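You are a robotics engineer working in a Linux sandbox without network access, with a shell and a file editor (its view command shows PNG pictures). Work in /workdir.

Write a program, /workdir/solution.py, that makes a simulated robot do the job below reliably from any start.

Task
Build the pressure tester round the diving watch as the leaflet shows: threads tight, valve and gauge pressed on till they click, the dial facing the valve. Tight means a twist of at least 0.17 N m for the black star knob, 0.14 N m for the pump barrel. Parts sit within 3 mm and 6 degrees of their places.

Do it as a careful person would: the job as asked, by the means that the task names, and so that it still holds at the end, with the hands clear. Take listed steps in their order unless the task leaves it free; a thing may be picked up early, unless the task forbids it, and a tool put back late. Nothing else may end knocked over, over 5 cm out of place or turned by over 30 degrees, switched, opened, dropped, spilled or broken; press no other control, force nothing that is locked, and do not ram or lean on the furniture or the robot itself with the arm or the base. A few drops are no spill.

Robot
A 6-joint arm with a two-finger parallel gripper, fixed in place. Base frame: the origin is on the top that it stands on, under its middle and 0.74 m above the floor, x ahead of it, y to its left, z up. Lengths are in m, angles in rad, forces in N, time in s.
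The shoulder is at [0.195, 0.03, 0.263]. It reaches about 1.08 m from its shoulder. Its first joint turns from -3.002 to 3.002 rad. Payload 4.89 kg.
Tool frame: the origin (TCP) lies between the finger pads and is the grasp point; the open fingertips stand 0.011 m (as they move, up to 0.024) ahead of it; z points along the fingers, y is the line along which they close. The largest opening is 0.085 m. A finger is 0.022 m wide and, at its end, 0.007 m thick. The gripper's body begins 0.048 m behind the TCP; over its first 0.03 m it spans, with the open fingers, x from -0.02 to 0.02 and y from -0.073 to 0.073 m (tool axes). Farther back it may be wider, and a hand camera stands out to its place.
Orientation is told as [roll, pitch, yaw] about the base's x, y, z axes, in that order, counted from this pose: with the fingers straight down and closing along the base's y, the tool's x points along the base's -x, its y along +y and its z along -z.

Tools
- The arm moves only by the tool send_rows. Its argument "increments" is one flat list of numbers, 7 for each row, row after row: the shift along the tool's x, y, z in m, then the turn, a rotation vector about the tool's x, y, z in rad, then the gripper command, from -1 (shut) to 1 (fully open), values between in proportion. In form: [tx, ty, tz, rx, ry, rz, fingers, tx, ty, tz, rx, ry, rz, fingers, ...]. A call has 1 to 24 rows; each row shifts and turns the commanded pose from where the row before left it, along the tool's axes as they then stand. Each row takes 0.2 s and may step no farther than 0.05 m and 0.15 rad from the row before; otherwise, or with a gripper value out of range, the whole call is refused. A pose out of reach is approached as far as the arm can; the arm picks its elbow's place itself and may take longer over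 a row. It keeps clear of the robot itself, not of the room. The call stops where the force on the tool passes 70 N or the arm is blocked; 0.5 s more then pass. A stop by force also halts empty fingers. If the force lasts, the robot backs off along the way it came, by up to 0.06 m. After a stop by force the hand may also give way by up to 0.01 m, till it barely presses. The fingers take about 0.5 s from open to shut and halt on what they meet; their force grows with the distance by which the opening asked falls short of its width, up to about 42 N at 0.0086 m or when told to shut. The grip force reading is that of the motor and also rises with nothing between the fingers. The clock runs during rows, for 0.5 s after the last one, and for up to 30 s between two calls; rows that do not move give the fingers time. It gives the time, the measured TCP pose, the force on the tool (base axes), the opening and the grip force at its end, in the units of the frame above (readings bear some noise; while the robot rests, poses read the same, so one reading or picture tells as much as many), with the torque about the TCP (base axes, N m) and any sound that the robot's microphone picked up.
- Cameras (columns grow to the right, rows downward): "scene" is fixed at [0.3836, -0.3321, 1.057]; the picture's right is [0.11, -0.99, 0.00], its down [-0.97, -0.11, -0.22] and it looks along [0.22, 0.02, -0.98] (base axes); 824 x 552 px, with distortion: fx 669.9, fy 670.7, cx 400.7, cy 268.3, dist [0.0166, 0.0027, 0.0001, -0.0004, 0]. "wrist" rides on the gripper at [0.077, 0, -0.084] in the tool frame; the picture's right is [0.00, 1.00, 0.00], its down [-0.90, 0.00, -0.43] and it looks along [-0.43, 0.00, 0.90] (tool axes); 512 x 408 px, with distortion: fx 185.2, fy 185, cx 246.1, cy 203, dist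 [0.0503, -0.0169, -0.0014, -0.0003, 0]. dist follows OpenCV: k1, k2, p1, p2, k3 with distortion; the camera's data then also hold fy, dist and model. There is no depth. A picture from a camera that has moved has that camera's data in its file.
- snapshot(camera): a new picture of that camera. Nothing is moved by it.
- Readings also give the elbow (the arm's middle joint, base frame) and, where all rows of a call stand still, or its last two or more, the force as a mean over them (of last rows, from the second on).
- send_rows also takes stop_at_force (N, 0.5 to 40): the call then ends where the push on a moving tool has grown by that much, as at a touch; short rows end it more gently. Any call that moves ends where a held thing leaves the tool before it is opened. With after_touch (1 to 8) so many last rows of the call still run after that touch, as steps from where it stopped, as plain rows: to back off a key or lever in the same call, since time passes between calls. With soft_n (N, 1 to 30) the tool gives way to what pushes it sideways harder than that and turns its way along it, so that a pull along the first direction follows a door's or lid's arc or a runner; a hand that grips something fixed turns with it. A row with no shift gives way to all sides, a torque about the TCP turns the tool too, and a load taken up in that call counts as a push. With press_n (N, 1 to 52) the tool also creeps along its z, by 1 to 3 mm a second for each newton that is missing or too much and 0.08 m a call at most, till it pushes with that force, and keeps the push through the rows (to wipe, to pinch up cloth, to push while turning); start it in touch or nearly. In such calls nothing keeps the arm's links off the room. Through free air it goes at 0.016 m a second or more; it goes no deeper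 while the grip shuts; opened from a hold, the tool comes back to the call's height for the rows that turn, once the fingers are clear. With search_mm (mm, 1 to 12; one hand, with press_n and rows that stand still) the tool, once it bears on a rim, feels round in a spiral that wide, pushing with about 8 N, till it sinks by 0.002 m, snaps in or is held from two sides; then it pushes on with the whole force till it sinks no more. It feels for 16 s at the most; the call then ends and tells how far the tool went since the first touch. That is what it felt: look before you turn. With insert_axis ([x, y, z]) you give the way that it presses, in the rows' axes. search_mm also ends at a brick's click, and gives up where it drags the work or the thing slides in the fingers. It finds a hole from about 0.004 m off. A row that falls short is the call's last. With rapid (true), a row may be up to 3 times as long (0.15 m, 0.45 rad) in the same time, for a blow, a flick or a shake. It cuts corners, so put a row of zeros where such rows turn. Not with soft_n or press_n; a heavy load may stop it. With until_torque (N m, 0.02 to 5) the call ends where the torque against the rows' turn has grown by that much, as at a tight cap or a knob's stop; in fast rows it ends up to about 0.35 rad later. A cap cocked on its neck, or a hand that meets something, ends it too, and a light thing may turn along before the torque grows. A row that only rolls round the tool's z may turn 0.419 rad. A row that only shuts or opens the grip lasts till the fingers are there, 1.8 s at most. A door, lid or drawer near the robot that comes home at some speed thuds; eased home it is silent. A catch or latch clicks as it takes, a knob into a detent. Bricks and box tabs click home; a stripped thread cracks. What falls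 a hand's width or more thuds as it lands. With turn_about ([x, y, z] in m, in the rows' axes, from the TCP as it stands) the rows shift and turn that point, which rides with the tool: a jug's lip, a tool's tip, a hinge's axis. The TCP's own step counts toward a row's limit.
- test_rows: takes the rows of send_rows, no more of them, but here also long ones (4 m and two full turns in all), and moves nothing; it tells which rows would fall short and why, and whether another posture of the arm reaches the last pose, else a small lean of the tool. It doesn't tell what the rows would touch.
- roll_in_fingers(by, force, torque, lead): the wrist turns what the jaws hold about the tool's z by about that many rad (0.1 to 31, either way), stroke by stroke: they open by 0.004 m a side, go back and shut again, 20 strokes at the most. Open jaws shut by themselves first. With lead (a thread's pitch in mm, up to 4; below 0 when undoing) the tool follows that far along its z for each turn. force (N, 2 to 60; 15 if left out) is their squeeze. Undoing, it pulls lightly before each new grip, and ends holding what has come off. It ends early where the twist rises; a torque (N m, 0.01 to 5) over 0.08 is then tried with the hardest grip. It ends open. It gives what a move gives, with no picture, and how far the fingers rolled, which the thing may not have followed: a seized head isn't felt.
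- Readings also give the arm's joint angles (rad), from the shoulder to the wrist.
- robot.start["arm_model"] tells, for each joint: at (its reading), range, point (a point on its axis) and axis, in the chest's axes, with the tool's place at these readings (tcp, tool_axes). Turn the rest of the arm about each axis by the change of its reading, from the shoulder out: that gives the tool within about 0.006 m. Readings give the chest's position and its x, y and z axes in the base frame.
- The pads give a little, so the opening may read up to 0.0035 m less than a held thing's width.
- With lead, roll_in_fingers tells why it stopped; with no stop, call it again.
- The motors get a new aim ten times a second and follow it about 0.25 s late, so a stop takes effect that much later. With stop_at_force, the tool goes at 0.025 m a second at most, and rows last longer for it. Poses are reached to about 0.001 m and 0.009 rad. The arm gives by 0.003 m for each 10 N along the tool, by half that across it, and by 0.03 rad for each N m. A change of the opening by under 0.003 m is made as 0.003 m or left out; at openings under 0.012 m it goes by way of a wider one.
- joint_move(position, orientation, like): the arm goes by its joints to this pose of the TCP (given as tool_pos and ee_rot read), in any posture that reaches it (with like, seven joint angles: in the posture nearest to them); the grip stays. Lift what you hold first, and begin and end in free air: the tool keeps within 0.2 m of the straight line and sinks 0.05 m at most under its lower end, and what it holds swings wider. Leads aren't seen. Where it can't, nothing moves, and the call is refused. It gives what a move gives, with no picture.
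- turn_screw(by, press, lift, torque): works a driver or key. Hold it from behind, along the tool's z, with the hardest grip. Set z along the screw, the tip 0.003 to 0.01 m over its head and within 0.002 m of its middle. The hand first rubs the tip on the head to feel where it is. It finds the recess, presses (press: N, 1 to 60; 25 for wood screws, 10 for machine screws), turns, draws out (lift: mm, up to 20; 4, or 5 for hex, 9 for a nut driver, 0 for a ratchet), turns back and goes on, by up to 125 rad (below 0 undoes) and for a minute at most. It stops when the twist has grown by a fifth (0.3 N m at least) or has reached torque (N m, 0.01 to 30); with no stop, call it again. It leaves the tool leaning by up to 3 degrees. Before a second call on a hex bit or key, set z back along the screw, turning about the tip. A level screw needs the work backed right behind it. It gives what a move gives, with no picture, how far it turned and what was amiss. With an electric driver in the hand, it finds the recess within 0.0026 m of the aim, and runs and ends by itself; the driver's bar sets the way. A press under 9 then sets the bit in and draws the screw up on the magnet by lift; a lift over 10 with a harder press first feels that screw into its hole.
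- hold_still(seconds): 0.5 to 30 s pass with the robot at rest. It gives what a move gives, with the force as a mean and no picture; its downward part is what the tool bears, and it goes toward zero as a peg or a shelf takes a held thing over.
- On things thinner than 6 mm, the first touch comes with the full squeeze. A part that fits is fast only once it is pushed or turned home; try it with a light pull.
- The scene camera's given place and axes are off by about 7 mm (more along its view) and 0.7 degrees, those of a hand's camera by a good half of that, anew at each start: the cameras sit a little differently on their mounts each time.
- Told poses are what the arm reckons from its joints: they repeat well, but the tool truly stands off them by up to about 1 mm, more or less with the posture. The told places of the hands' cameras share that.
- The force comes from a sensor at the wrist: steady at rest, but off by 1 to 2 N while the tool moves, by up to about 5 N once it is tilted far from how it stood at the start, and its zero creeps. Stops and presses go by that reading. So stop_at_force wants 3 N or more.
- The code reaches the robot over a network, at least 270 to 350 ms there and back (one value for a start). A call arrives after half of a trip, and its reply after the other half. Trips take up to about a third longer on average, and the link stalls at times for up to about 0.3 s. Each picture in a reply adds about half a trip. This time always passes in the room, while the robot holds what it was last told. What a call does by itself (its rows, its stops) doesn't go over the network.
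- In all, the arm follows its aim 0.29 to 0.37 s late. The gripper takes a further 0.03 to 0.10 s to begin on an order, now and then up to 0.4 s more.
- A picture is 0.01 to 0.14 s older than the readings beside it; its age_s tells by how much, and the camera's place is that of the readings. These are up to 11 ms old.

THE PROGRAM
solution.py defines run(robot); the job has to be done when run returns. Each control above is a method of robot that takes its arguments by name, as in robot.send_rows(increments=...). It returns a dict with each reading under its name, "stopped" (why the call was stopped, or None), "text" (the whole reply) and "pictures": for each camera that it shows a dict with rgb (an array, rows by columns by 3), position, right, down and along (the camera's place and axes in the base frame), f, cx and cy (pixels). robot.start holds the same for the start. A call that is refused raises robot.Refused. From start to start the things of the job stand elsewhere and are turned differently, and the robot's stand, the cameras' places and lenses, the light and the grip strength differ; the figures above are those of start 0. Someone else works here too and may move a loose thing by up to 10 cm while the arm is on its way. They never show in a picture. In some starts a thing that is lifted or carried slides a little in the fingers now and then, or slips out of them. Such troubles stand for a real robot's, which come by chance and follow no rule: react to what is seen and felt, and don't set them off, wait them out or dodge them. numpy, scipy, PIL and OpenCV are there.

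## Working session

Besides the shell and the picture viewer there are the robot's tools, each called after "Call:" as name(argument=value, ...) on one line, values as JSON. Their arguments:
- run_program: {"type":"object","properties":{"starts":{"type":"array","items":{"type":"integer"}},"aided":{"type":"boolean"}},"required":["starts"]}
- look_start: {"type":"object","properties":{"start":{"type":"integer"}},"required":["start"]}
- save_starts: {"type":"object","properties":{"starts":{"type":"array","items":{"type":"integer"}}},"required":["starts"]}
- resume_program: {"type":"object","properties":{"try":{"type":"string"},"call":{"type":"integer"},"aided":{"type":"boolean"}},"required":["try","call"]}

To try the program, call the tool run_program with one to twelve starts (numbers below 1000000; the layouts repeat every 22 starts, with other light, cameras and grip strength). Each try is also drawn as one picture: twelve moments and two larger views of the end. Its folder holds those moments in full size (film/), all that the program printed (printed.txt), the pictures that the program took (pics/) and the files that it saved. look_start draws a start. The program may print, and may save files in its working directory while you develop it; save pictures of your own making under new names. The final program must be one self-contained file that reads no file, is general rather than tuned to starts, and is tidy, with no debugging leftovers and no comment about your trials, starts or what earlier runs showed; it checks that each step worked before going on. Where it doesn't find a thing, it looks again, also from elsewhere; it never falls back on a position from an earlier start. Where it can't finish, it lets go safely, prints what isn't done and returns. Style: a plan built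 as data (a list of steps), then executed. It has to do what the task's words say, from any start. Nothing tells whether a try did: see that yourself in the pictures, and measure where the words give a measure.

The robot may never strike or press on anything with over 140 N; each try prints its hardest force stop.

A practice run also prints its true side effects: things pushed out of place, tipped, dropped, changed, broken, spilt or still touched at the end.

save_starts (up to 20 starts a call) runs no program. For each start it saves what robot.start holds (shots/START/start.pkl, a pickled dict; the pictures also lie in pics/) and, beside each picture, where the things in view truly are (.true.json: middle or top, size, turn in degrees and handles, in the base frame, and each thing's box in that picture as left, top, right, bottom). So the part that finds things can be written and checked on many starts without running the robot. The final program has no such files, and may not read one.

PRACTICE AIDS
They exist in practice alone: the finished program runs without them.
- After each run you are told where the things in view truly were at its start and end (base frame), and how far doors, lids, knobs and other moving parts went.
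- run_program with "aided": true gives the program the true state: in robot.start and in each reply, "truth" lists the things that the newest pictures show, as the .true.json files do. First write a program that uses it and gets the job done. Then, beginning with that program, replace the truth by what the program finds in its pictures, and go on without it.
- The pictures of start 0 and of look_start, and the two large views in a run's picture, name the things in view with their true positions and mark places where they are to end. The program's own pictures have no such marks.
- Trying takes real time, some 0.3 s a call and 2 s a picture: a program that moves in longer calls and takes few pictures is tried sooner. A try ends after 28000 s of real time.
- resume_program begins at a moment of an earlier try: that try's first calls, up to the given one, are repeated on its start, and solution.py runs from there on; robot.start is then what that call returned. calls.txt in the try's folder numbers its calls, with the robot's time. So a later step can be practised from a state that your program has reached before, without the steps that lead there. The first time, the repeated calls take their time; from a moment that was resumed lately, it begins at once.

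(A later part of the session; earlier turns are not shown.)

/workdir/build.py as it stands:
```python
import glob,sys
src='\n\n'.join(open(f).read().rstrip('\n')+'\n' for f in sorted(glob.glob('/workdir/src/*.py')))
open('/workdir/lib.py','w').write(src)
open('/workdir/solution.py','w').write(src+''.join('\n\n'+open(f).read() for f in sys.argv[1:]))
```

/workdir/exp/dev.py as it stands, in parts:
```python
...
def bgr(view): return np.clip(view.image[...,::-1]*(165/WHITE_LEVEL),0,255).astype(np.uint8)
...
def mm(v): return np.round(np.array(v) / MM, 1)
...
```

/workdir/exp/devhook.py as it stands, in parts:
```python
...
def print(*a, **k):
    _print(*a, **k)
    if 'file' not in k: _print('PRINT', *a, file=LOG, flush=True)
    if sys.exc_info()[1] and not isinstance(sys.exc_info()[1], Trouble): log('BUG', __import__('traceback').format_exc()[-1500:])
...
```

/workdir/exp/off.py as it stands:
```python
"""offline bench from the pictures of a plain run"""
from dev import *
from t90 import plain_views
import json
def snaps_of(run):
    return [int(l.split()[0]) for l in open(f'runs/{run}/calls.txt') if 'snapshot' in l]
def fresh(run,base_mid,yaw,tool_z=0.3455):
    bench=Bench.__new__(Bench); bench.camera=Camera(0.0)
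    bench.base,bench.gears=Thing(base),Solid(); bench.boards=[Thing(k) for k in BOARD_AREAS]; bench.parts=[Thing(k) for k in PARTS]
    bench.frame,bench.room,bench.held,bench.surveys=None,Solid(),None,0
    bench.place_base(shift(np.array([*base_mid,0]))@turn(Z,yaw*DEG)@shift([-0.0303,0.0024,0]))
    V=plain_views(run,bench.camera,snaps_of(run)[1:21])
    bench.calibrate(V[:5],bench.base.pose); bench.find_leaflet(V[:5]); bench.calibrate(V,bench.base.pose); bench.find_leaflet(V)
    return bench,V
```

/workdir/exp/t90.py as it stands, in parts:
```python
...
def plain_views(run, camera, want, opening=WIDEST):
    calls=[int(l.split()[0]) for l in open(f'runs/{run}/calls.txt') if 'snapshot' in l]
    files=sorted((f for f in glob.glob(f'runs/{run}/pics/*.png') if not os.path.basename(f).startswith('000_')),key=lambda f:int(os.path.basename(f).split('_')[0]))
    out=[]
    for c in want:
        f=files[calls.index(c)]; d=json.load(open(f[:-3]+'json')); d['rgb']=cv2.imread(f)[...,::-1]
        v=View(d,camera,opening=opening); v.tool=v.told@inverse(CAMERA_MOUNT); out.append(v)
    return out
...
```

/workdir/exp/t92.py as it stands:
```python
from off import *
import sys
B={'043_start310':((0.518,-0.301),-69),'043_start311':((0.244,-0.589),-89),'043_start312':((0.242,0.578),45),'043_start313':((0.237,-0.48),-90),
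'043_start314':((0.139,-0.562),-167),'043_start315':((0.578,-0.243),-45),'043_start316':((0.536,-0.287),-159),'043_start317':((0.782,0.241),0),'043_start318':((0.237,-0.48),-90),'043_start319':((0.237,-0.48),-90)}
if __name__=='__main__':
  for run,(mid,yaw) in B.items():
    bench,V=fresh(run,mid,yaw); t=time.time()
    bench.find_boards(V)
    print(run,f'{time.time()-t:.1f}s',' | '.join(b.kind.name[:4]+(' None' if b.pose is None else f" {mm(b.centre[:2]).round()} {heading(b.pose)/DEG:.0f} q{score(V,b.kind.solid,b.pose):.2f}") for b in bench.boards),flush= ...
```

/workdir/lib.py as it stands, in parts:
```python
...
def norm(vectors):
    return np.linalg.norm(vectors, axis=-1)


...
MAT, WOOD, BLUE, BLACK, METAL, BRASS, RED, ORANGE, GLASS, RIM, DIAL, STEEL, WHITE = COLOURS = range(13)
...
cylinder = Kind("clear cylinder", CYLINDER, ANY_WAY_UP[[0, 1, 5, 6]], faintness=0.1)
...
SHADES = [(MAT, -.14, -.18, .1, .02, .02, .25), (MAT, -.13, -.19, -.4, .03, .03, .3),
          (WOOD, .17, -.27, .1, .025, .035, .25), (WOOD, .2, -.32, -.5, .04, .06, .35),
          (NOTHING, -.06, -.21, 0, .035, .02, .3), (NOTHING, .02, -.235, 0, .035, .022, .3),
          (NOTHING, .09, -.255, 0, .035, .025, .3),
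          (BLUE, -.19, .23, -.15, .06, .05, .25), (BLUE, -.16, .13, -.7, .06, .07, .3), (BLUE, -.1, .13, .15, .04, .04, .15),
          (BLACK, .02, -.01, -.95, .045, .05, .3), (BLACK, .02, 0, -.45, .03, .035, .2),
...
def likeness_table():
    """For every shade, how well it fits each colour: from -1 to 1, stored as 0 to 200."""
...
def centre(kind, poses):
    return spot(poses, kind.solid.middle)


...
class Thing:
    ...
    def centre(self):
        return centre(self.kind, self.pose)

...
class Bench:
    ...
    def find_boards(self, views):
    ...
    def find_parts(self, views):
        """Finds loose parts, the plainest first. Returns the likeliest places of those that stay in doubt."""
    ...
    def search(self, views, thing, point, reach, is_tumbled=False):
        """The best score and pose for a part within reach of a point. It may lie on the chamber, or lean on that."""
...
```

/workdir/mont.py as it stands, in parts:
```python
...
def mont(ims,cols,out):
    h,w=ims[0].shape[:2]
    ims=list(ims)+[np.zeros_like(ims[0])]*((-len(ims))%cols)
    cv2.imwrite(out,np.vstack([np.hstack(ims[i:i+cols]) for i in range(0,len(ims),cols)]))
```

```bash
cd /workdir; cat > exp/t100.py <<'E'
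from off import *
from t92 import B
import lib,sys
OLD=list(lib.SHADES)
VAR={'old':OLD,'a':OLD+[(GLASS,.115,-.23,-.1,.025,.022,.2)]}
def use(name):
    lib.SHADES[:]=VAR[name]; lib.likeness_table.cache_clear()
runs=list(B)[int(sys.argv[1])::2]
for run in runs:
    use('old'); bench,V=fresh(run,*B[run]); bench.find_boards(V)
    sets=[V]
    if run.endswith('315'):
        s=snaps_of(run); k=s.index(241); sets.append(plain_views(run,bench.camera,s[k:k+15]))
    for W in sets:
      ref=None
      for name in VAR:
        use(name)
        for t in bench.parts: t.pose=None
        log=[]; orig=lib.refine
        def spy(views,kind,pose,*a,**k):
            r=orig(views,kind,pose,*a,**k); log.append((kind.name,r[0],centre(kind,r[1]))); return r
        lib.refine=spy; bench.find_parts(W); lib.refine=orig
        got=[(t.kind.name,None if t.pose is None else t.centre) for t in bench.parts]
        c=sorted([(q,p) for n,q,p in log if n==cylinder.name],key=lambda r:-r[0])
        false=[q for q,p in c if norm(p-c[0][1])>0.04]
        best={n:max(q for m,q,p in log if m==n) for n in set(m for m,_,_ in log)}
        ref=ref or best
        print(run,name,'missing',[n for n,p in got if p is None],'cyl',round(c[0][0],2),mm(c[0][1]).round(),'false',round(max(false,default=0),2),'others d',round(min(best[n]-ref[n] for n in best if n in ref and n!=cylinder.name),3),flush=True)
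E
(python3 exp/t100.py 0 > v/o0.txt 2>&1 &) ; python3 exp/t100.py 1 > v/o1.txt 2>&1; sleep 20; cat v/o0.txt v/o1.txt
```

```text
043_start310 old missing ['red bleed valve', 'pump plunger'] cyl 0.54 [ 644. -207.   44.] false 0 others d 0.0
043_start310 a missing ['red bleed valve', 'pump plunger'] cyl 0.55 [ 644. -207.   44.] false 0 others d -0.001
043_start312 old missing [] cyl 0.68 [ 39. 505.  48.] false 0 others d 0.0
043_start312 a missing [] cyl 0.72 [ 38. 505.  48.] false 0 others d -0.004
043_start314 old missing [] cyl 0.62 [ 340. -416.   48.] false 0 others d 0.0
043_start314 a missing [] cyl 0.65 [ 340. -416.   48.] false 0 others d -0.005
043_start316 old missing ['pressure gauge'] cyl 0.62 [503. -44.  48.] false 0.17 others d 0.0
043_start316 a missing ['pressure gauge'] cyl 0.67 [502. -44.  48.] false 0 others d -0.005
043_start318 old missing [] cyl 0.76 [416. -99.  40.] false 0 others d 0.0
043_start318 a missing [] cyl 0.77 [417. -99.  40.] false 0 others d -0.002
043_start311 old missing [] cyl 0.67 [ 440. -438.   45.] false 0 others d 0.0
043_start311 a missing [] cyl 0.65 [ 440. -438.   45.] false 0 others d -0.002
043_start313 old missing [] cyl 0.72 [ 438. -168.   48.] false 0 others d 0.0
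043_start313 a missing [] cyl 0.77 [ 439. -168.   48.] false 0 others d -0.003
043_start315 old missing ['diving watch', 'clear cylinder'] cyl 0.27 [ 256. -382.   46.] false 0.26 others d 0.0
043_start315 a missing ['diving watch', 'clear cylinder'] cyl 0.27 [ 263. -385.   57.] false 0.18 others d -0.001
043_start315 old missing ['black seal ring', 'watch stand', 'diving watch', 'clear cylinder'] cyl 0.49 [440. -11.  48.] false 0.46 others d 0.0
043_start315 a missing ['black seal ring', 'watch stand', 'diving watch'] cyl 0.6 [440. -11.  49.] false 0.23 others d -0.002
043_start317 old missing [] cyl 0.62 [573. 415.  49.] false 0.3 others d 0.0
043_start317 a missing [] cyl 0.67 [573. 415.  49.] false 0.3 others d -0.001
043_start319 old missing [] cyl 0.71 [ 393. -136.   49.] false 0 others d 0.0
043_start319 a missing [] cyl 0.76 [ 393. -136.   49.] false 0 others d -0.0
```

```bash
cd /workdir; cat > exp/p87.py <<'E'
from exp.sub import sub
sub('40', """          (GLASS, -.02, -.145, -.1, .035, .028, .2), (GLASS, .06, -.18, -.1, .035, .025, .2),
          (GLASS, -.13, -.055, .07, .025, .03, .14), (GLASS, -.075, -.04, .07, .025, .03, .14),
          (GLASS, -.03, -.085, .05, .03, .025, .14),
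""", """          (GLASS, -.02, -.145, -.1, .035, .028, .2), (GLASS, .06, -.18, -.1, .035, .025, .2),
          (GLASS, .115, -.23, -.1, .025, .022, .2), (GLASS, -.03, -.085, .05, .03, .025, .14),
          (GLASS, -.13, -.055, .07, .025, .03, .14), (GLASS, -.075, -.04, .07, .025, .03, .14),
""")
E
python3 -m exp.p87; python3 build.py; cat > exp/t101.py <<'E'
from off import *
from t92 import B
run='043_start315'
s=snaps_of(run); print(s[:26])
bench,V=fresh(run,*B[run])
mont([bgr(v) for v in V],5,'v/m.png')
E
python3 exp/t101.py; python3 -c "
import cv2; im=cv2.imread('/workdir/v/m.png'); print(im.shape); cv2.imwrite('/workdir/v/m.png',cv2.resize(im,None,fx=0.7,fy=0.7,interpolation=cv2.INTER_AREA))"
```

```text
[1, 3, 5, 7, 10, 12, 14, 16, 18, 20, 22, 24, 26, 28, 30, 32, 34, 36, 38, 40, 42, 44, 46, 48, 50, 52]
(1632, 2560, 3)
```

View /workdir/v/m.png

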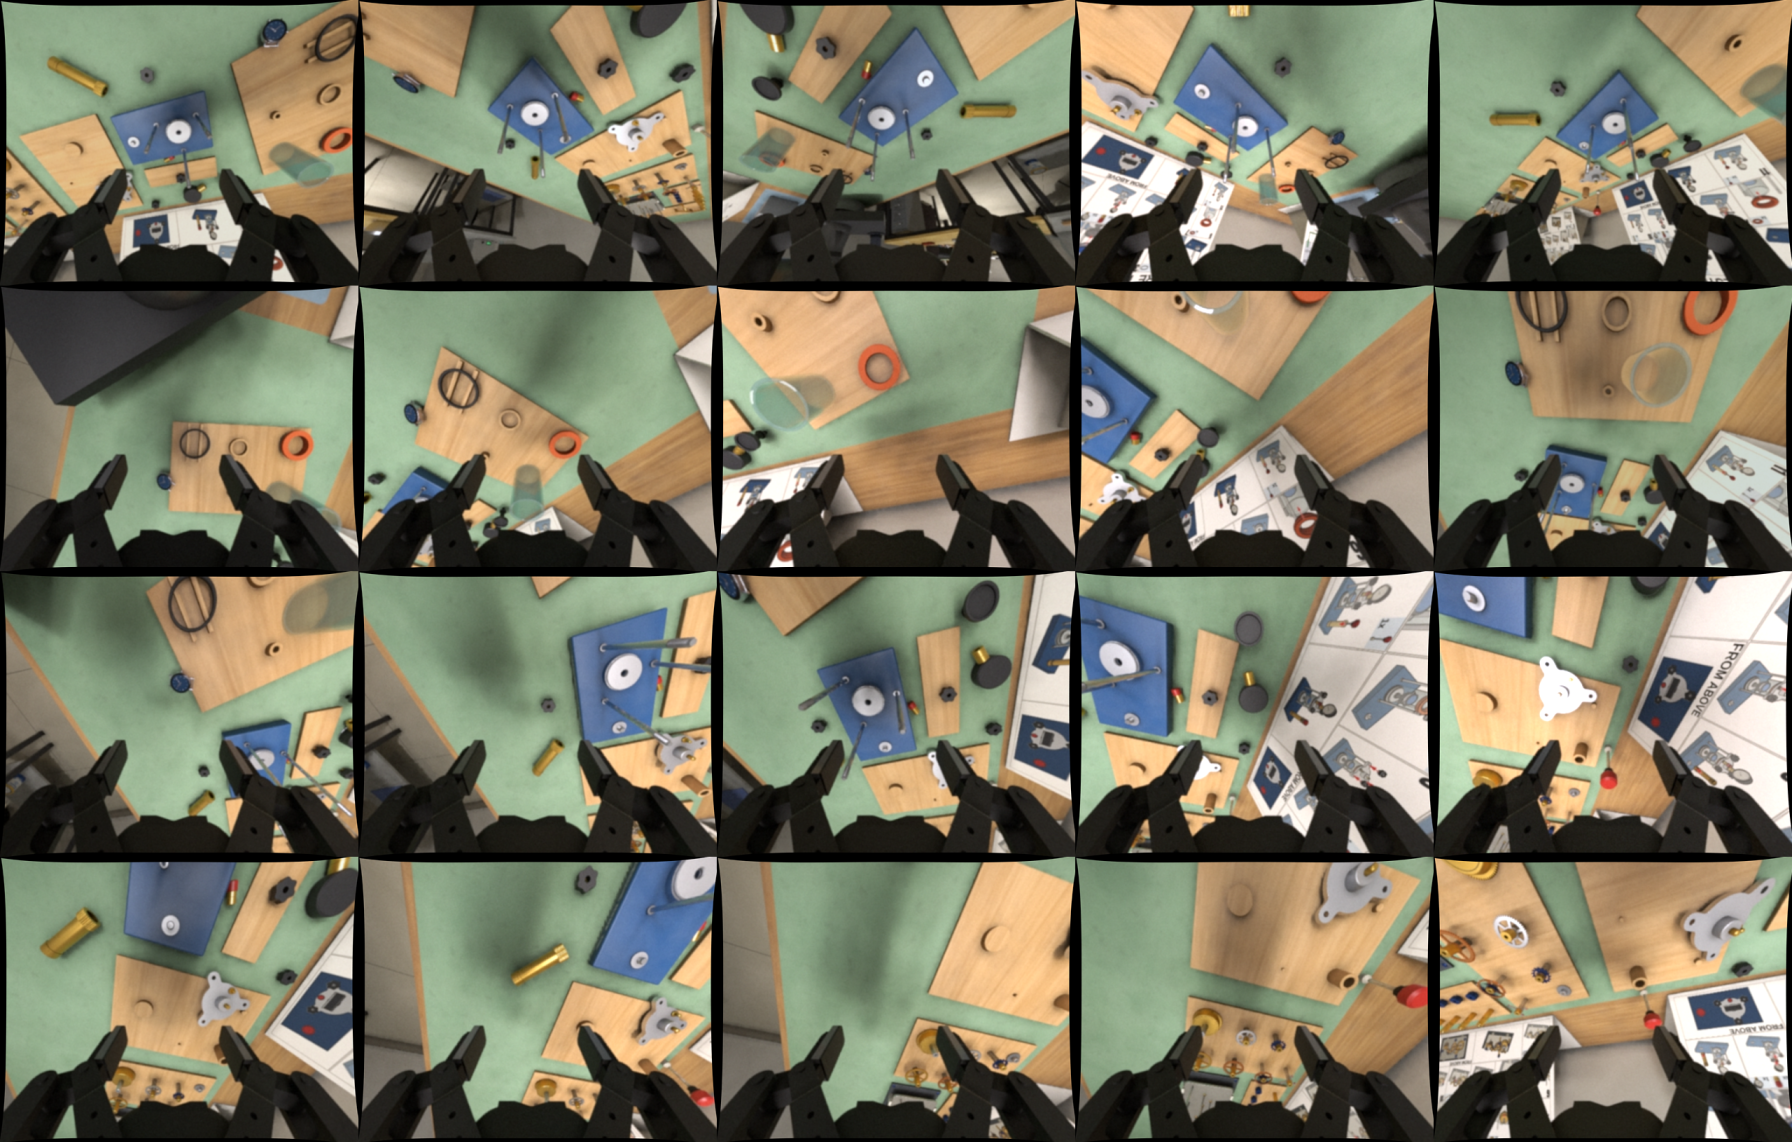

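```bash
cd /workdir; cat > exp/t101.py <<'E'
from off import *
from t92 import B
run='043_start315'
bench,V=fresh(run,*B[run]); bench.find_boards(V)
th=next(t for t in bench.parts if t.kind is cylinder)
for s in ([0,2,6,7],[8,9,10],[6,7,8,9,10]):
    W=[V[i] for i in s]
    q,pose=bench.search(W,th,np.array([0.5,0.0,0.048]),0.12)
    print(s,round(q,2),mm(centre(cylinder,pose)),pose[:3,2])
E
python3 exp/t101.py
```

```text
[0, 2, 6, 7] 0.65 [490.4  20.4  48.5] [-0.017 -0.015  1.   ]
[8, 9, 10] 0.52 [439.5 -10.2  48.1] [-0.011  0.009  1.   ]Traceback (most recent call last):
  File "/workdir/exp/t101.py", line 9, in <module>
    print(s,round(q,2),mm(centre(cylinder,pose)),pose[:3,2])
                          ~~~~~~^^^^^^^^^^^^^^^
  File "/workdir/lib.py", line 1177, in centre
    return spot(poses, kind.solid.middle)
  File "/workdir/lib.py", line 72, in spot
    return pose[..., :3, :3] @ np.asarray(point, float) + pose[..., :3, 3]
           ~~~~^^^^^^^^^^^^^
TypeError: 'NoneType' object is not subscriptable
```

```bash
cd /workdir; cat src/60_handling.py src/65_screwing.py
```

```text
# ---------------------------------------------------------------- taking, carrying and putting down

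AS_GRIPPED = spread_of(0.1, 0.15)
TOUCH, STUCK = 5, 8
HELD_SQUARE = (knob, valve, barrel)


def sliding(way, sight):
    """What is known of a part's place between the pads, if it may have slid along a way that the camera can tell."""
    slide = np.append(5 * MM * (1 - (unit(way) @ unit(sight)) ** 2) * unit(way), np.zeros(3))
    return np.linalg.inv(np.linalg.inv(spread_of(0.35, (2, 6, 2))) + np.outer(slide, slide))


def open_ways(skin, world):
    """Level shifts by which a part can slide into the open, and in from the edge of the arm's reach, the best first."""
    walls = world[world.bounds()[1][:, 2] > skin[:, 2].min() + 0.003]
    ways = SPINS[:, None, :3, 0] * np.arange(0, 0.1, 0.01)[:, None]
    room = room_for(skin, shift(ways), walls, ROOMY).reshape(ways.shape[:2])
    is_open = np.logical_and.accumulate(room > np.minimum(room[:, :1], 0) - 2 * MM, 1)
    far = np.maximum(norm((skin.mean(0) + ways - SHOULDER)[..., :2]) - 0.8, 0)
    merit = np.where(is_open & (norm(ways) > 0.015), room - 0.05 * norm(ways) - 0.3 * far, -1)
    return [ways[i, merit[i].argmax()] for i in np.argsort(-merit.max(1)) if merit[i].max() > -1]


def behind(skin, way, height):
    """Poses in which the shut fingers stand just behind a part, so high over its foot, ready to push it along a way."""
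    poses = np.concatenate([SPINS @ turn(Y, lean * DEG) @ DOWN for lean in (0, 20, -20, 40, -40)])
    points = apply(poses, hand_points(0, True))
    lowest = points[..., 2].min(1, keepdims=True)
    is_low = points[..., 2] < lowest + max(np.ptp(skin[:, 2]) - height, 0.003)
    places = skin.mean(0) - (points * is_low[..., None]).sum(1) / is_low.sum(1)[:, None]
    places[:, 2:] = skin[:, 2].min() + height - lowest
    front = np.where(is_low, (points + places[:, None]) @ way, -np.inf).max(1)
    return shift(places + np.outer((skin @ way).min() - front - 0.003, way)) @ poses


class Hand:
    """Handles the parts, and knows how the held one sits in the fingers."""

    def __init__(self, arm, bench):
        self.arm, self.bench = arm, bench
        self.move = self.gripped = self.in_hand = None

    def tool_for(self, pose):
        return pose @ inverse(self.in_hand)

    def fetch(self, thing, views, goals):
        """Takes a part so that it can go to one of the goals. If need be, it is first put down another way up."""
        bench, kind = self.bench, thing.kind
        grips = [grip for grip in grips_of(kind) if grip.hold is HOLDS[kind][0] and (grip.is_square or kind not in HELD_SQUARE)]

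        def finish(part):
            return plan_move(part, bench.base.pose @ goals, world, grips)

        for _ in range(5):
            world = bench.world(thing)
            move = finish(thing)
            if move:
                return self.take(thing, move, views)
            self.move_aside(thing, views, finish)
            views = bench.locate(thing)
        raise Trouble(f"the {kind.name} does not come to lie as it should")

    def move_aside(self, thing, views, finish=None):
        """Takes a part to a free spot. If it offers no grip where it lies, it is pushed out and looked for anew."""
        move = plan_detour(thing, self.bench.free_spots(thing, thing.centre), self.bench.world(thing), finish)
        if not move:
            thing.missed_at.append(thing.centre)
            try:
                self.shove(thing)
            finally:
                thing.lose()
            raise Trouble(f"no grip on the {thing.kind.name} was found")
        self.take(thing, move, views)
        thing.put_at.append(centre(thing.kind, move.goal) * (1, 1, 0))
        self.put_down(move.goal)

    def shove(self, thing):
        """Pushes a part toward open ground with the side of the shut fingers, from another side each time."""
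        arm, world = self.arm, self.bench.world(thing)
        skin = apply(thing.pose, thing.kind.solid.skin(3 * MM))
        for height, way in itertools.product((0.0025, 0.65 * np.ptp(skin[:, 2])), open_ways(skin, world)):
            poses = behind(skin, unit(way), height)
            for failed in thing.failed_grips:
                poses = poses[norm((poses - failed)[:, :2, 3]) > 0.008]
            poses = poses[np.isfinite(stance_cost(shift(way + 0.008 * unit(way)) @ poses, world))]
            for share in np.linspace(0, 1, 6):
                poses = poses[room_for(hand_points(0, True), shift(share * way) @ poses, world, 0.003) > 1.5 * MM]
            if np.isfinite(stance_cost(poses, world)).any():
                thing.failed_grips.append(self.poise(poses, 0))
                if arm.line(thing.failed_grips[-1], MM, stop_at_force=3):
                    arm.line(shift(Z * 1.5 * MM) @ arm.pose)
                arm.line(shift(way + 0.008 * unit(way)) @ arm.pose, 0.004, stop_at_force=8)
                arm.line(shift(-0.003 * unit(way)) @ arm.pose)
                return self.back_off()

    def take(self, thing, move, views):
        """Grips a part and lifts it. Till it is up, the grip counts as one that has failed."""
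        arm, bench, kind = self.arm, self.bench, thing.kind
        thing.failed_grips.append(thing.pose @ move.on_part)
        arm.grip(move.opening)
        travel(arm, thing.pose @ move.on_part @ shift(-Z * APPROACH), bench.world())
        view, others, looks = bench.snapshot(), bench.solids(thing), bench.looks(kind, thing.pose)
        if score([view], looks.solid, thing.pose, others) + looks.faintness < 0.6 * GOOD:
            raise Trouble(f"the {kind.name} has been moved")
        pose = bench.set_down(thing, refine(views + [view], looks, thing.pose, others, (2, 2))[1])
        thing.pose = pose if kind.folds == 1 else shift(centre(kind, pose) - thing.centre) @ thing.pose
        self.reach_for(thing.pose @ move.on_part, move, bench.world(thing))
        arm.grip(move.grip.width - move.grip.hold.squeeze * MM)
        if not move.grip.hold.is_held(arm.opening, arm.grip_force):
            arm.grip(move.opening)
            self.back_off(-arm.pose[:3, 2])
            raise Trouble(f"the fingers did not shut on the {kind.name} as they should")
        short = (inverse(arm.pose) @ thing.pose @ move.on_part)[2, 3]
        self.move, self.gripped = move, shift(Z * max(0, short - 1.5 * MM)) @ inverse(move.on_part)
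        self.in_hand, start = self.gripped, arm.pose
        bench.held, thing.pose = thing, None
        arm.carry(kind.solid, self.gripped)
        if arm.line(shift(Z * 0.012) @ start, 0.004, stop_at_force=STUCK):
            arm.line(start)
            self.let_go()
            raise Trouble(f"the {kind.name} is stuck")
        arm.line(shift(Z * 0.05) @ start, 0.01)
        thing.failed_grips.pop()
        arm.tare()
        self.look(np.cross(arm.pose[:3, 1], Z))

    def reach_for(self, grasp, move, world):
        """Brings the open fingers round a part. Where they end next to the ground, they feel for it."""
        arm = self.arm
        arm.line(grasp @ shift(-Z * 0.02))
        arm.settle(grasp @ shift(-Z * 0.02))
        if arm.line(grasp @ shift(-Z * 0.003), stop_at_force=TOUCH):
            arm.line(grasp @ shift(-Z * APPROACH))
            raise Trouble("the fingers met something on their way to a part")
        advance, near = fingertip(move.grip.width) - fingertip(move.opening), move.grip.hold.near_ground * MM
        is_low = room_for(hand_points(move.grip.width, True), shift(-Z * near) @ grasp, world, 0.003)[0] < 0
        if arm.line(grasp @ shift(Z * is_low * (advance + 2 * near)), MM, stop_at_force=3):
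            arm.line(arm.pose @ shift(-Z * (advance + 0.0005)))
        elif is_low:
            arm.line(grasp)

    def look(self, way=Z):
        """A picture, from which the held part's place in the fingers is renewed. If it slides, that is along the way."""
        solid, hold = self.bench.held.kind.solid, self.move.grip.hold
        self.arm.carry()
        view = self.bench.snapshot()
        pinch = shift(spot(inverse(self.move.grip.pose), np.add(hold.start, hold.end) * MM / 2))
        held, start = solid.at(inverse(pinch) @ self.gripped), view.tool @ pinch
        slid = sliding(way @ start[:3, :3] * (1, 0, 1), spot(inverse(start), view.eye))
        poses = [fit([view], held, start, (2, 2), AS_GRIPPED), fit([view], held, start, (6, 4, 3, 2, 2), slid)]
        scores = [score([view], held, pose) for pose in poses]
        has_slid = scores[1] > max(scores[0] + 0.05, 0.3)
        self.in_hand = inverse(view.tool) @ poses[int(has_slid)] @ inverse(pinch) @ self.gripped
        if has_slid:
            self.gripped = self.in_hand
        self.arm.carry(solid, self.in_hand)
        view.held = self.arm.held
        return view

    def put_down(self, goal):
        arm = self.arm
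        travel(arm, shift(Z * 0.03) @ self.tool_for(goal), self.bench.world())
        self.look()
        tool = within_reach(self.tool_for(goal), self.bench.world())
        arm.line(shift(Z * 0.004) @ tool)
        arm.settle(shift(Z * 0.004) @ tool)
        arm.tare()
        arm.line(shift(-Z * 0.005) @ tool, MM, stop_at_force=3)
        self.let_go(-arm.pose[:3, 2])

    def put_aside(self):
        """Puts the held part down on the mat, the way up that it is held."""
        bench, arm, thing = self.bench, self.arm, self.bench.held
        rest = resting(thing.kind, (arm.pose @ self.in_hand)[2, :3])
        goals = np.concatenate([spot @ turn(Z, round_about(24)) @ rest for spot in bench.free_spots(thing, arm.pose[:3, 3])])
        self.put_down(goals[np.argmin(stance_cost(self.tool_for(goals), bench.world()))])

    def bring(self, host, seat, entry):
        """Carries the part to just above where it meets a host, and returns the tool's pose for its seat there."""
        arm, bench = self.arm, self.bench
        heights = np.arange(entry + 0.01, 0.25, 0.01)
        above = shift(np.outer(heights, Z)) @ self.tool_for(host.pose @ seat)
        tight = room_for(arm.points(), above, bench.world(), ROOMY) < ROOMY
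        if norm((arm.pose - above[0])[:2, 3]) > 0.005 or norm(to_step(inverse(arm.pose) @ above[0])[3:]) > 5 * DEG:
            travel(arm, above[np.flatnonzero(tight).max(initial=-1) + 1], bench.world())
        for height in (entry + 0.004, entry + 0.002):
            pose = bench.sight(host, self.look()) @ seat
            tool = within_reach(self.tool_for(pose), bench.world())
            arm.line(shift(Z * (arm.pose[2, 3] - tool[2, 3])) @ tool)
            if arm.line(shift(Z * height) @ tool, stop_at_force=2 * TOUCH):
                raise Trouble(f"the {bench.held.kind.name} met something on its way down")
        arm.settle(shift(Z * height) @ tool)
        arm.tare()
        return tool

    def forget(self):
        """Counts the held part as let go where it is now, and returns it."""
        thing, self.bench.held = self.bench.held, None
        thing.pose = self.arm.pose @ self.in_hand
        self.arm.carry()
        return thing

    def let_go(self, way_out=Z):
        arm = self.arm
        if norm(arm.load) > 3:
            arm.line(arm.pose)
        self.forget()
        arm.grip(self.move.release, arm.steps_to(shift(way_out * 0.008) @ arm.pose, 0.004))
        self.back_off(way_out)

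    def back_off(self, way_out=Z):
        """Draws the hand out into free air: along a way, or more steeply if that is freer.

        Fingers that pinch something which they are not to carry open first, and a held part that proves fast is let go.
        """
        arm, world = self.arm, self.bench.world()
        if not self.bench.held and arm.opening > arm.asked + 0.002:
            arm.grip(arm.opening + 0.007)

        def tightness(way):
            poses = shift(np.outer(np.arange(0.005, 0.15, 0.005), way)) @ arm.pose
            return np.sum(1 / np.maximum(room_for(arm.points(True), poses, world, 0.01), 0.3 * MM))

        way = Z if way_out is Z else min(way_out, unit(way_out + Z), Z, key=tightness)
        if not self.bench.held:
            arm.withdraw(way, arm.points(), world, ROOMY)
            return
        start = arm.pose
        arm.line(start)
        if arm.withdraw(way, arm.points(), world, ROOMY, stop_at_force=STUCK):
            arm.line(start)
            self.let_go()

    def poise(self, poses, opening, *without):
        """Brings the empty hand straight down to just above the roomiest of some poses, and returns that one."""
        arm, world = self.arm, self.bench.world()
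        gaps = room_for(hand_points(opening, True), shift(Z * 0.004) @ poses, self.bench.world(*without), 0.006)
        costs = stance_cost(poses, world) + 2 * MM / np.maximum(gaps, 1e-5)
        if costs.min(initial=np.inf) > 20:
            raise NoWay("no room for the hand")
        pose = poses[np.argmin(costs)]
        arm.grip(opening)
        ways = shift(np.outer(np.arange(0.02, 0.16, 0.01), Z)) @ pose
        travel(arm, ways[np.argmax(room_for(hand_points(opening), ways, world, ROOMY))], world)
        arm.line(shift(Z * 0.02) @ pose)
        arm.settle(shift(Z * 0.02) @ pose)
        arm.tare()
        return pose
# ---------------------------------------------------------------- screwing

PLAY = 0.007
SPINS = turn(Z, round_about(24))
SNUG = 0.1


@dataclass
class Thread:
    """A thread's pitch, and the turns per row with which its seat is approached and then tried."""
    pitch: float
    pace: float
    nudge: float


THREADS = {knob: Thread(1 * MM, 0.12, 0.08), barrel: Thread(1.5 * MM, 0.04, 0.03)}


def screw_grip(kind):
    """The tool's pose on a part that it screws: along its axis, with the pads all over the hold."""
    hold = HOLDS[kind][0]
    return shift(Z * (hold.start[2] + 1) * MM) @ DOWN @ shift(-Z * fingertip(hold.width * MM))


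class Screwing:
    """Turns a part on its thread, stroke by stroke. The hand stands round the part, along its axis."""

    def __init__(self, hand, thing, seat):
        self.arm, self.bench, self.hand, self.thing, self.seat = hand.arm, hand.bench, hand, thing, seat
        self.width, self.thread = HOLDS[thing.kind][0].width * MM, THREADS[thing.kind]
        self.lead = self.thread.pitch / (2 * np.pi)
        self.rest_twist = self.arm.twist

    @property
    def height(self):
        """How far the part is over its seat, as reckoned from the turns."""
        return (self.thing.seat - self.seat)[2, 3]

    def sweep(self):
        """How far the wrist may roll back and forth from here."""
        arm, world, angles = self.arm, self.bench.world(self.thing), np.arange(-60, 61) * 0.1
        poses = self.squared() @ turn(Z, angles)
        free = (np.abs(arm.joints[5] + angles) < 2.95) & (arm_room(joints_for(poses), world) > 0.008)
        free[free] = room_for(hand_points(self.width + PLAY, True), poses[free], world, 0.005) > 0.0015
        free[60] = True
        return angles[np.flatnonzero(~free[:60]).max(initial=-1) + 1], angles[59 + np.append(np.flatnonzero(~free[60:]), 61)[0]]

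    def squared(self):
        """The pose next to the tool's own that lies on the part's axis."""
        pose = self.thing.pose @ screw_grip(self.thing.kind)
        return pose @ turn(Z, heading(inverse(pose) @ self.arm.pose))

    def run(self, steps, **options):
        """Runs rows that turn the part, and says whether the twist stopped them."""
        before = self.arm.joints[5]
        stopped = self.arm.send(steps, **options)
        sunk = np.clip((self.arm.joints[5] - before) * self.lead, 0, max(self.height, 0))
        self.bench.build_in(self.thing, shift(-Z * sunk) @ self.thing.pose)
        return stopped

    def start(self):
        """The first stroke, with the grip in which the part came, and about its axis whatever the tool's."""
        axis = inverse(self.arm.pose) @ self.thing.pose
        step = to_step(axis @ turn(Z, -0.14) @ inverse(axis))
        self.run(np.tile(step, (max(1, int(self.sweep()[1] / 0.14)), 1)), until_torque=1.5 * SNUG)

    def come_round(self):
        """Brings the open fingers down round the part."""
        self.hand.poise(self.thing.pose @ SPINS @ screw_grip(self.thing.kind), self.width + PLAY, self.thing)
        self.bench.sight(self.bench.base, self.bench.snapshot())
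        if self.arm.line(self.squared(), stop_at_force=TOUCH):
            raise Trouble(f"the fingers met something on their way to the {self.thing.kind.name}")

    def take_grip(self, wanted):
        """Rolls back with open fingers and shuts them. Returns the angle by which the wrist may then turn."""
        arm = self.arm
        arm.grip(self.width + PLAY, arm.steps_to(self.squared(), SLOW))
        back, forth = self.sweep()
        angle = min(wanted, forth - back)
        arm.send(rolls(min(0, forth - angle), 0.4))
        arm.settle(self.squared(), 1.2 * MM)
        self.rest_twist = arm.twist
        arm.grip(self.width - 0.009, [(0, 0, 0.0006, 0, 0, 0)])
        if abs(arm.opening - self.width) > 0.004:
            self.thing.seat = None
            raise Trouble(f"the {self.thing.kind.name} is not on its thread")
        return angle

    def run_down(self, short):
        """Screws the part down till it is that much short of its seat, or till it bears."""
        stops = 0
        for _ in range(30):
            if self.height < short + self.lead or stops == 2:
                return
            stops += self.run(rolls(self.take_grip((self.height - short) / self.lead), 0.4), until_torque=SNUG)
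        raise Trouble(f"the {self.thing.kind.name} does not go down its thread")

    def tighten(self, torque):
        """Turns the part on, by nudges once it bears, till the twist at rest has twice reached the torque."""
        pace, nudge, twists = self.thread.pace, self.thread.nudge, []
        for _ in range(12):
            room = self.take_grip(5)
            while room > nudge:
                is_free = len(twists) > 1 and max(twists[-5:]) < SNUG / 2
                angle = min(room, 23 * pace) if is_free else nudge
                if self.run(rolls(angle, pace), **({"until_torque": SNUG} if is_free else {})):
                    twists.append(SNUG)
                else:
                    twists.append(self.arm.twist - self.rest_twist)
                room -= angle
                if np.sum(np.array(twists) >= torque) >= 2 or twists[-1] > 1.6 * torque:
                    return
        raise Trouble(f"the {self.thing.kind.name} does not get tight")

    def leave(self):
        """Opens the fingers, notes where the turning has left the tester, and draws the hand away."""
        self.arm.grip(self.width + PLAY)
        self.bench.sight(self.bench.base, self.bench.snapshot())
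        self.hand.back_off()


def rolls(angle, pace):
    count = max(1, int(np.ceil(abs(angle) / pace - 1e-6)))
    return np.tile([0, 0, 0, 0, 0, angle / count], (count, 1))
```

```bash
cd /workdir; cat src/70_job.py
```

```text
# ---------------------------------------------------------------- the job

ATTEMPTS = 12
HIDDEN_BY = {stand: watch, watch: lip_seal, cylinder: lip_seal}


@dataclass(eq=False)
class Step:
    """One step of the leaflet. Its place is the part's seat on its host; the other lengths are heights over that seat."""
    text: str
    action: str
    kind: Kind
    host: Kind
    place: tuple
    entry: float = 0
    stops_at: float = 0
    effort: float = 0
    slack: float = 3
    lean: float = 6

    @property
    def seat(self):
        return shift(np.array(self.place) * MM)


class Job:
    """Carries out steps. Each of them checks its result, and raises Trouble if that is not as it should be."""

    def __init__(self, robot, plan):
        self.arm = Arm(robot)
        self.bench = Bench(robot, self.arm)
        self.hand = Hand(self.arm, self.bench)
        self.done, self.left, self.failures, self.trouble = [], list(plan), Counter(), None
        self.placed, self.clicks_before = {}, {}
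        self.spin = self.tool_at_seat = None

    @property
    def attempt(self):
        return self.failures[self.left[0]]

    def try_next_step(self):
        """A step fails by trouble, or where its sums find nothing to work on. Its next attempt begins with a recovery."""
        try:
            if self.trouble:
                self.recover()
            getattr(self, self.left[0].action)(self.left[0])
            self.done.append(self.left.pop(0))
            self.trouble = None
        except (Trouble, ValueError, IndexError) as trouble:
            print(f"{self.left[0].text}: {trouble}")
            self.trouble = trouble
            self.failures[self.left[0]] += 1
            if isinstance(trouble, Lost) and self.bench.held:
                self.hand.forget().lose()

    def recover(self):
        """Gets back to a state from which the step can begin anew."""
        hand, bench, step = self.hand, self.bench, self.left[0]
        hand.back_off()
        if isinstance(self.trouble, Moved):
            bench.find_base(0.1)
        elif bench.held and (self.attempt % 2 == 0 or self.spin is None):
            hand.put_aside()
        if step.kind in (watch, cylinder, lip_seal, lid) and not bench.held and not bench.has_built(lid):
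            if self.part_for(step).pose is None:
                bench.locate(self.part_for(step))
            self.take_back()

    def take_back(self):
        """Goes back to the first step whose part has been upset since, of those that can be seen."""
        for step in self.done[::-1]:
            if step.action == "set_on" and not self.bench.has_built(HIDDEN_BY.get(step.kind)) and not self.still_sits(step):
                print(f"{step.text}: to be done again")
                while step in self.done:
                    self.left.insert(0, self.done.pop())
                    self.part_for(self.left[0]).seat = None
                self.part_for(step).lose()
                self.failures[step] += 1

    def host_of(self, step):
        return self.bench.base if step.host is base else next(thing for thing in self.bench.built() if thing.kind is step.host)

    def seat_on_base(self, step):
        return step.seat if step.host is base else self.host_of(step).seat @ step.seat

    def part_for(self, step):
        """The part that the step has begun with, or else the nearest one of its kind."""
        key = (step.kind, step.place)
        if key not in self.placed:
            spare = [thing for thing in self.bench.parts if thing.kind is step.kind and thing not in self.placed.values()]
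            middle = self.bench.base.centre
            self.placed[key] = min(spare, key=lambda thing: np.inf if thing.pose is None else norm(thing.centre - middle))
        return self.placed[key]

    # ------------------------------------------------------------ putting a part in

    def clear_chamber(self, but):
        """Takes away loose parts that have come to lie on the chamber, the topmost first."""
        bench = self.bench
        for thing in bench.loose()[::-1]:
            place = thing.last_seen if thing.pose is None else thing.centre
            if thing is not but and place is not None and bench.is_in_chamber(place):
                views = bench.locate(thing)
                if bench.is_in_chamber(thing.centre):
                    self.hand.move_aside(thing, views)

    def insert(self, step):
        """Fetches the part and lowers it onto its seat till it stops. Says False if it lies there already."""
        arm, hand, thing, host = self.arm, self.hand, self.part_for(step), self.host_of(step)
        if thing is not self.bench.held:
            thing.seat = self.spin = None
            self.clear_chamber(but=thing)
            views = self.bench.locate(thing)
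            if self.attempt % 2 and self.sits(step, step.stops_at):
                return False
            goal = self.seat_on_base(step) @ shift(Z * step.stops_at * MM)
            hand.fetch(thing, views, goal @ (SPINS[:1] if step.kind.folds == 1 else SPINS))
            self.spin = turn(Z, heading(inverse(host.pose) @ hand.move.goal)) if step.kind.folds != 1 else np.eye(4)
        self.tool_at_seat = hand.bring(host, step.seat @ self.spin, step.entry * MM)
        arm.line(shift(-Z * 0.003) @ self.tool_at_seat, MM if step.entry < 30 else 0.002, stop_at_force=TOUCH)
        on_the_rim = max(step.stops_at + 2, step.entry - 2.5) * MM
        for go_on in (self.lower, self.feel_for_seat):
            if step.kind is not ring and self.height > on_the_rim:
                go_on(TOUCH)
        if step.kind is not ring and self.height > on_the_rim:
            raise Trouble(f"the {step.kind.name} does not go in")
        return True

    @property
    def height(self):
        """How far the held part is over its seat."""
        return (self.arm.pose - self.tool_at_seat)[2, 3]

    def lower(self, force):
        """Lowers the held part toward its seat till it bears with a force. What gives way is passed."""
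        for _ in range(8):
            height = self.height
            goal = shift(-Z * (height + 0.002 + GIVE[2] * force)) @ self.arm.pose
            if not self.arm.line(goal, 0.002 if height > 0.01 else MM, stop_at_force=force) or self.height > height - MM:
                return

    def feel_for_seat(self, force):
        """Lets the held part feel its way in. The tester is loose, and may be dragged along by that."""
        arm, bench = self.arm, self.bench
        arm.wait(3, press_n=2 * force, search_mm=3, insert_axis=(-arm.pose[2, :3]).tolist())
        arm.line(arm.pose)
        self.lower(force)
        bench.place_base(shift((arm.pose - self.tool_at_seat)[:3, 3]) @ bench.base.pose)

    def press_from_above(self, thing, poses, opening, force):
        arm = self.arm
        pose = self.hand.poise(poses @ shift(-Z * fingertip(opening)), opening, thing)
        arm.line(shift(Z * 0.004) @ pose, stop_at_force=TOUCH)
        arm.line(shift(-Z * 0.012) @ pose, MM, stop_at_force=TOUCH)
        for _ in range(6):
            if arm.load[2] < 0.9 * force:
                arm.push(force)
        self.hand.back_off()

    def press_on_top(self, thing, force):
        top = spot(thing.pose, Z * thing.kind.solid.bounds()[1][:, 2].max())
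        self.press_from_above(thing, shift(top) @ SPINS @ DOWN, 0, force)

    # ------------------------------------------------------------ checking how it sits

    def inspect(self, step):
        """Renews the pose of a part that has been let go at its seat."""
        bench, thing = self.bench, self.part_for(step)
        kind, seat = LOOKS_IN_PLACE.get(step.kind, step.kind), self.seat_on_base(step)
        more_views = bench.views_of(centre(kind, bench.base.pose @ seat), 0.03, thing)
        for _ in range(2):
            views = list(itertools.islice(more_views, 3))
            bench.calibrate(views, bench.base.pose)
            poses = (bench.base.pose @ seat, thing.pose, shift(Z * 0.003) @ bench.base.pose @ seat)
            quality, pose = best_of(refine(views, kind, pose, bench.solids(thing)) for pose in poses)
            if quality > 0.28:
                thing.pose = pose
                return
        raise Astray(f"the {step.kind.name} is not at its seat")

    def offset(self, step):
        """How far the part is aside, above and askew of its seat."""
        kind = step.kind
        local = inverse(self.bench.base.pose @ self.seat_on_base(step)) @ self.part_for(step).pose
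        away = centre(kind, local) - kind.solid.middle
        return norm(away[:2]), away[2], norm(to_step(local)[3:]) if kind.folds == 1 else angle_between(local[:3, 2], Z)

    def sits(self, step, higher=0, more_lean=0):
        """Whether the part is on its seat, or else over it by so many mm at the most, and then maybe more askew."""
        aside, above, askew = self.offset(step)
        lean = 14 if higher else step.lean + more_lean
        return aside < 0.003 and -step.slack < above / MM < step.slack + higher and askew < lean * DEG

    def still_sits(self, step):
        """Whether a part that was built in has stayed there. Seen through the cylinder, its lean is less sure."""
        try:
            self.inspect(step)
        except Astray:
            return False
        return self.sits(step, more_lean=4)

    def accept(self, step):
        """Counts the part as built in, if it sits on its seat."""
        thing = self.part_for(step)
        if not self.sits(step):
            raise Trouble(f"the {step.kind.name} does not sit right")
        self.bench.build_in(thing, self.bench.base.pose @ step.seat if step.kind in (ring, cylinder) else thing.pose)

    # ------------------------------------------------------------ the actions

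    def get_bearings(self, _):
        self.bench.get_bearings()

    def bring_near(self, step):
        """Moves a part inward if the arm would have few ways to it once the gauge stands in the forearm's way."""
        bench, thing, self.spin = self.bench, self.part_for(step), None
        if thing.pose is None:
            bench.locate(thing)
        poses = shift(thing.centre * (1, 1, 0) + Z * 0.025) @ SPINS[:, None] @ turn(Y, np.arange(5, 60, 10) * DEG) @ DOWN
        gauge_seat = self.seat_on_base(next(later for later in self.left if later.kind is gauge))
        world = bench.world(*bench.loose()) + GAUGE.at(bench.base.pose @ gauge_seat)
        if np.mean(arm_room(joints_for(poses), world) > 0.008) < 0.25:
            self.hand.move_aside(thing, bench.locate(thing))

    def check(self, step):
        self.inspect(step)
        self.accept(step)

    def check_again(self, step):
        if not self.still_sits(step):
            raise Astray(f"the {step.kind.name} has been upset")

    def lay_ring(self, step):
        """Lets the ring go just over the boss, and presses it down round that where it hangs."""
        thing = self.part_for(step)
        if self.insert(step):
            self.hand.let_go()
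        self.inspect(step)
        for force in (14, 14, 18, 18, 18):
            _, above, askew = self.offset(step)
            if self.sits(step, step.stops_at) and (above > 0.0015 or askew > 5 * DEG):
                poses = self.bench.base.pose @ step.seat @ turn(Z, round_about(6) + 30 * DEG) @ shift(Z * 0.01) @ DOWN
                slopes = np.abs(poses[:, :3, 1] @ thing.pose[:3, 2])
                self.press_from_above(thing, poses[slopes > 0.95 * slopes.max()], 0.053, force)
                self.inspect(step)
        self.accept(step)

    def set_on(self, step):
        if self.insert(step):
            if step.effort:
                self.lower(step.effort)
            if self.height > (step.stops_at + 4) * MM:
                raise Trouble(f"the {step.kind.name} does not go home")
            self.hand.let_go()
        self.inspect(step)
        if step.stops_at and self.sits(step, step.stops_at) and not self.sits(step):
            self.press_on_top(self.part_for(step), step.effort)
            self.inspect(step)
        self.accept(step)

    def press_on(self, step):
        """Pushes the part on, harder and harder, till it clicks: first as it is held, then with the fingertips."""
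        arm, thing = self.arm, self.part_for(step)
        clicks = self.clicks_before.setdefault(thing, arm.clicks)
        if arm.clicks == clicks and self.insert(step):
            for force in range(12, step.effort + 1, 8):
                if arm.clicks == clicks and self.height > -0.002:
                    arm.push(force)
            self.hand.look()
            above = (arm.pose @ self.hand.in_hand - self.bench.base.pose @ self.seat_on_base(step))[2, 3]
            if arm.clicks == clicks and above > (step.entry - 2.5) * MM:
                raise Trouble(f"the {step.kind.name} does not go onto its nipple")
            self.hand.let_go()
        self.inspect(step)
        for force in (40, 52):
            is_askew = thing.pose[2, 2] < np.cos(2.5 * DEG)
            if self.sits(step, step.entry) and (arm.clicks == clicks or is_askew or not self.sits(step)):
                self.press_on_top(thing, force)
                self.inspect(step)
        if arm.clicks == clicks:
            raise Trouble(f"the {step.kind.name} does not click")
        self.accept(step)

    def screw_on(self, step):
        """Sets the part on its thread and runs it down till it is nearly home."""
        bench, thing = self.bench, self.part_for(step)
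        screwing = Screwing(self.hand, thing, step.seat)
        if thing.seat is None and self.insert(step):
            pose = bench.base.pose @ step.seat @ shift(Z * step.stops_at * MM) @ self.spin
            bench.build_in(self.hand.forget(), pose)
            screwing.start()
        else:
            bench.build_in(thing, bench.base.pose @ step.seat @ shift(Z * max(0, self.offset(step)[1])))
            screwing.come_round()
        screwing.run_down(0.0012)
        screwing.leave()

    def tighten(self, step):
        thing = self.part_for(step)
        if thing.seat is None:
            self.screw_on(step)
        screwing = Screwing(self.hand, thing, step.seat)
        screwing.come_round()
        screwing.tighten(step.effort)
        screwing.leave()

    def stand_clear(self):
        """Puts down what is still held, and lifts the hand away."""
        self.hand.back_off()
        if self.bench.held:
            self.hand.put_aside()
        self.arm.open_wide(self.bench.world())
        self.arm.withdraw(Z, self.arm.points(), self.bench.world(), 0.08)


def knob_step(text, action, number, torque=0):
    angle = ROD_ANGLES[number - 1]
    return Step(text.format(number), action, knob, base, (ROD_CIRCLE * np.cos(angle), ROD_CIRCLE * np.sin(angle), 121),
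                entry=12, stops_at=5.8, effort=torque)


def barrel_step(text, action, torque=0):
    return Step(text, action, barrel, base, (STUD_X, 0, 25.4), entry=8, stops_at=4.2, effort=torque)


def plunger_step(text, action):
    return Step(text, action, plunger, barrel, (0, 0, 21.3), entry=70.7, stops_at=7, effort=15)


PLAN = [
    Step("find the tester and its parts", "get_bearings", base, base, (0, 0, 0)),
    Step("lay the black ring round the boss", "lay_ring", ring, base, (0, 0, PLATE_TOP),
         entry=16, stops_at=14, slack=2.5, lean=8),
    Step("set the stand into the boss", "set_on", stand, base, (0, 0, 24.5), entry=9, effort=8),
    Step("lay the watch on the stand", "set_on", watch, base, (0, 0, 60.3), entry=3),
    Step("set the cylinder on the black ring", "set_on", cylinder, base, (0, 0, 27), entry=6, effort=12),
    Step("check that the watch still lies on the stand", "check_again", watch, base, (0, 0, 60.3)),
    Step("set the lip seal into the cylinder", "set_on", lip_seal, base, (0, 0, 101.2), entry=6, slack=4.5),
    Step("lower the lid over the rods", "set_on", lid, base, (0, 0, 113), entry=20, effort=12, slack=4),
    *[knob_step("run knob {} down its rod", "screw_on", number) for number in (1, 2, 3)],
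    *[knob_step("turn knob {} till it bears", "tighten", number, SNUG) for number in (3, 2)],
    *[knob_step("tighten knob {}", "tighten", number, 0.23) for number in (1, 3, 2, 1)],
    *[knob_step("check that knob {} is down", "check", number) for number in (1, 2, 3)],
    Step("check that the lid is level", "check", lid, base, (0, 0, 113)),
    Step("press the valve on", "press_on", valve, lid, (0, VALVE_Y, 12), entry=7.5, stops_at=7, effort=28),
    barrel_step("have the pump barrel within reach", "bring_near"),
    plunger_step("have the plunger within reach", "bring_near"),
    Step("press the gauge on, its dial facing the valve", "press_on", gauge, lid, (0, 0, 25), entry=9, stops_at=3, effort=44),
    barrel_step("screw the pump barrel onto its stud", "screw_on"),
    barrel_step("tighten the pump barrel", "tighten", 0.2),
    barrel_step("check that the pump barrel is down", "check"),
    plunger_step("slide the plunger into the barrel", "set_on"),
]


def run(robot):
    job = Job(robot, PLAN)
    while job.left and job.attempt < ATTEMPTS:
        job.try_next_step()
    if job.left:
        print("Not done:", "; ".join(step.text for step in job.left))
    try:
        job.stand_clear()
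    except Trouble as trouble:
        print("The hand could not be lifted clear:", trouble)
```

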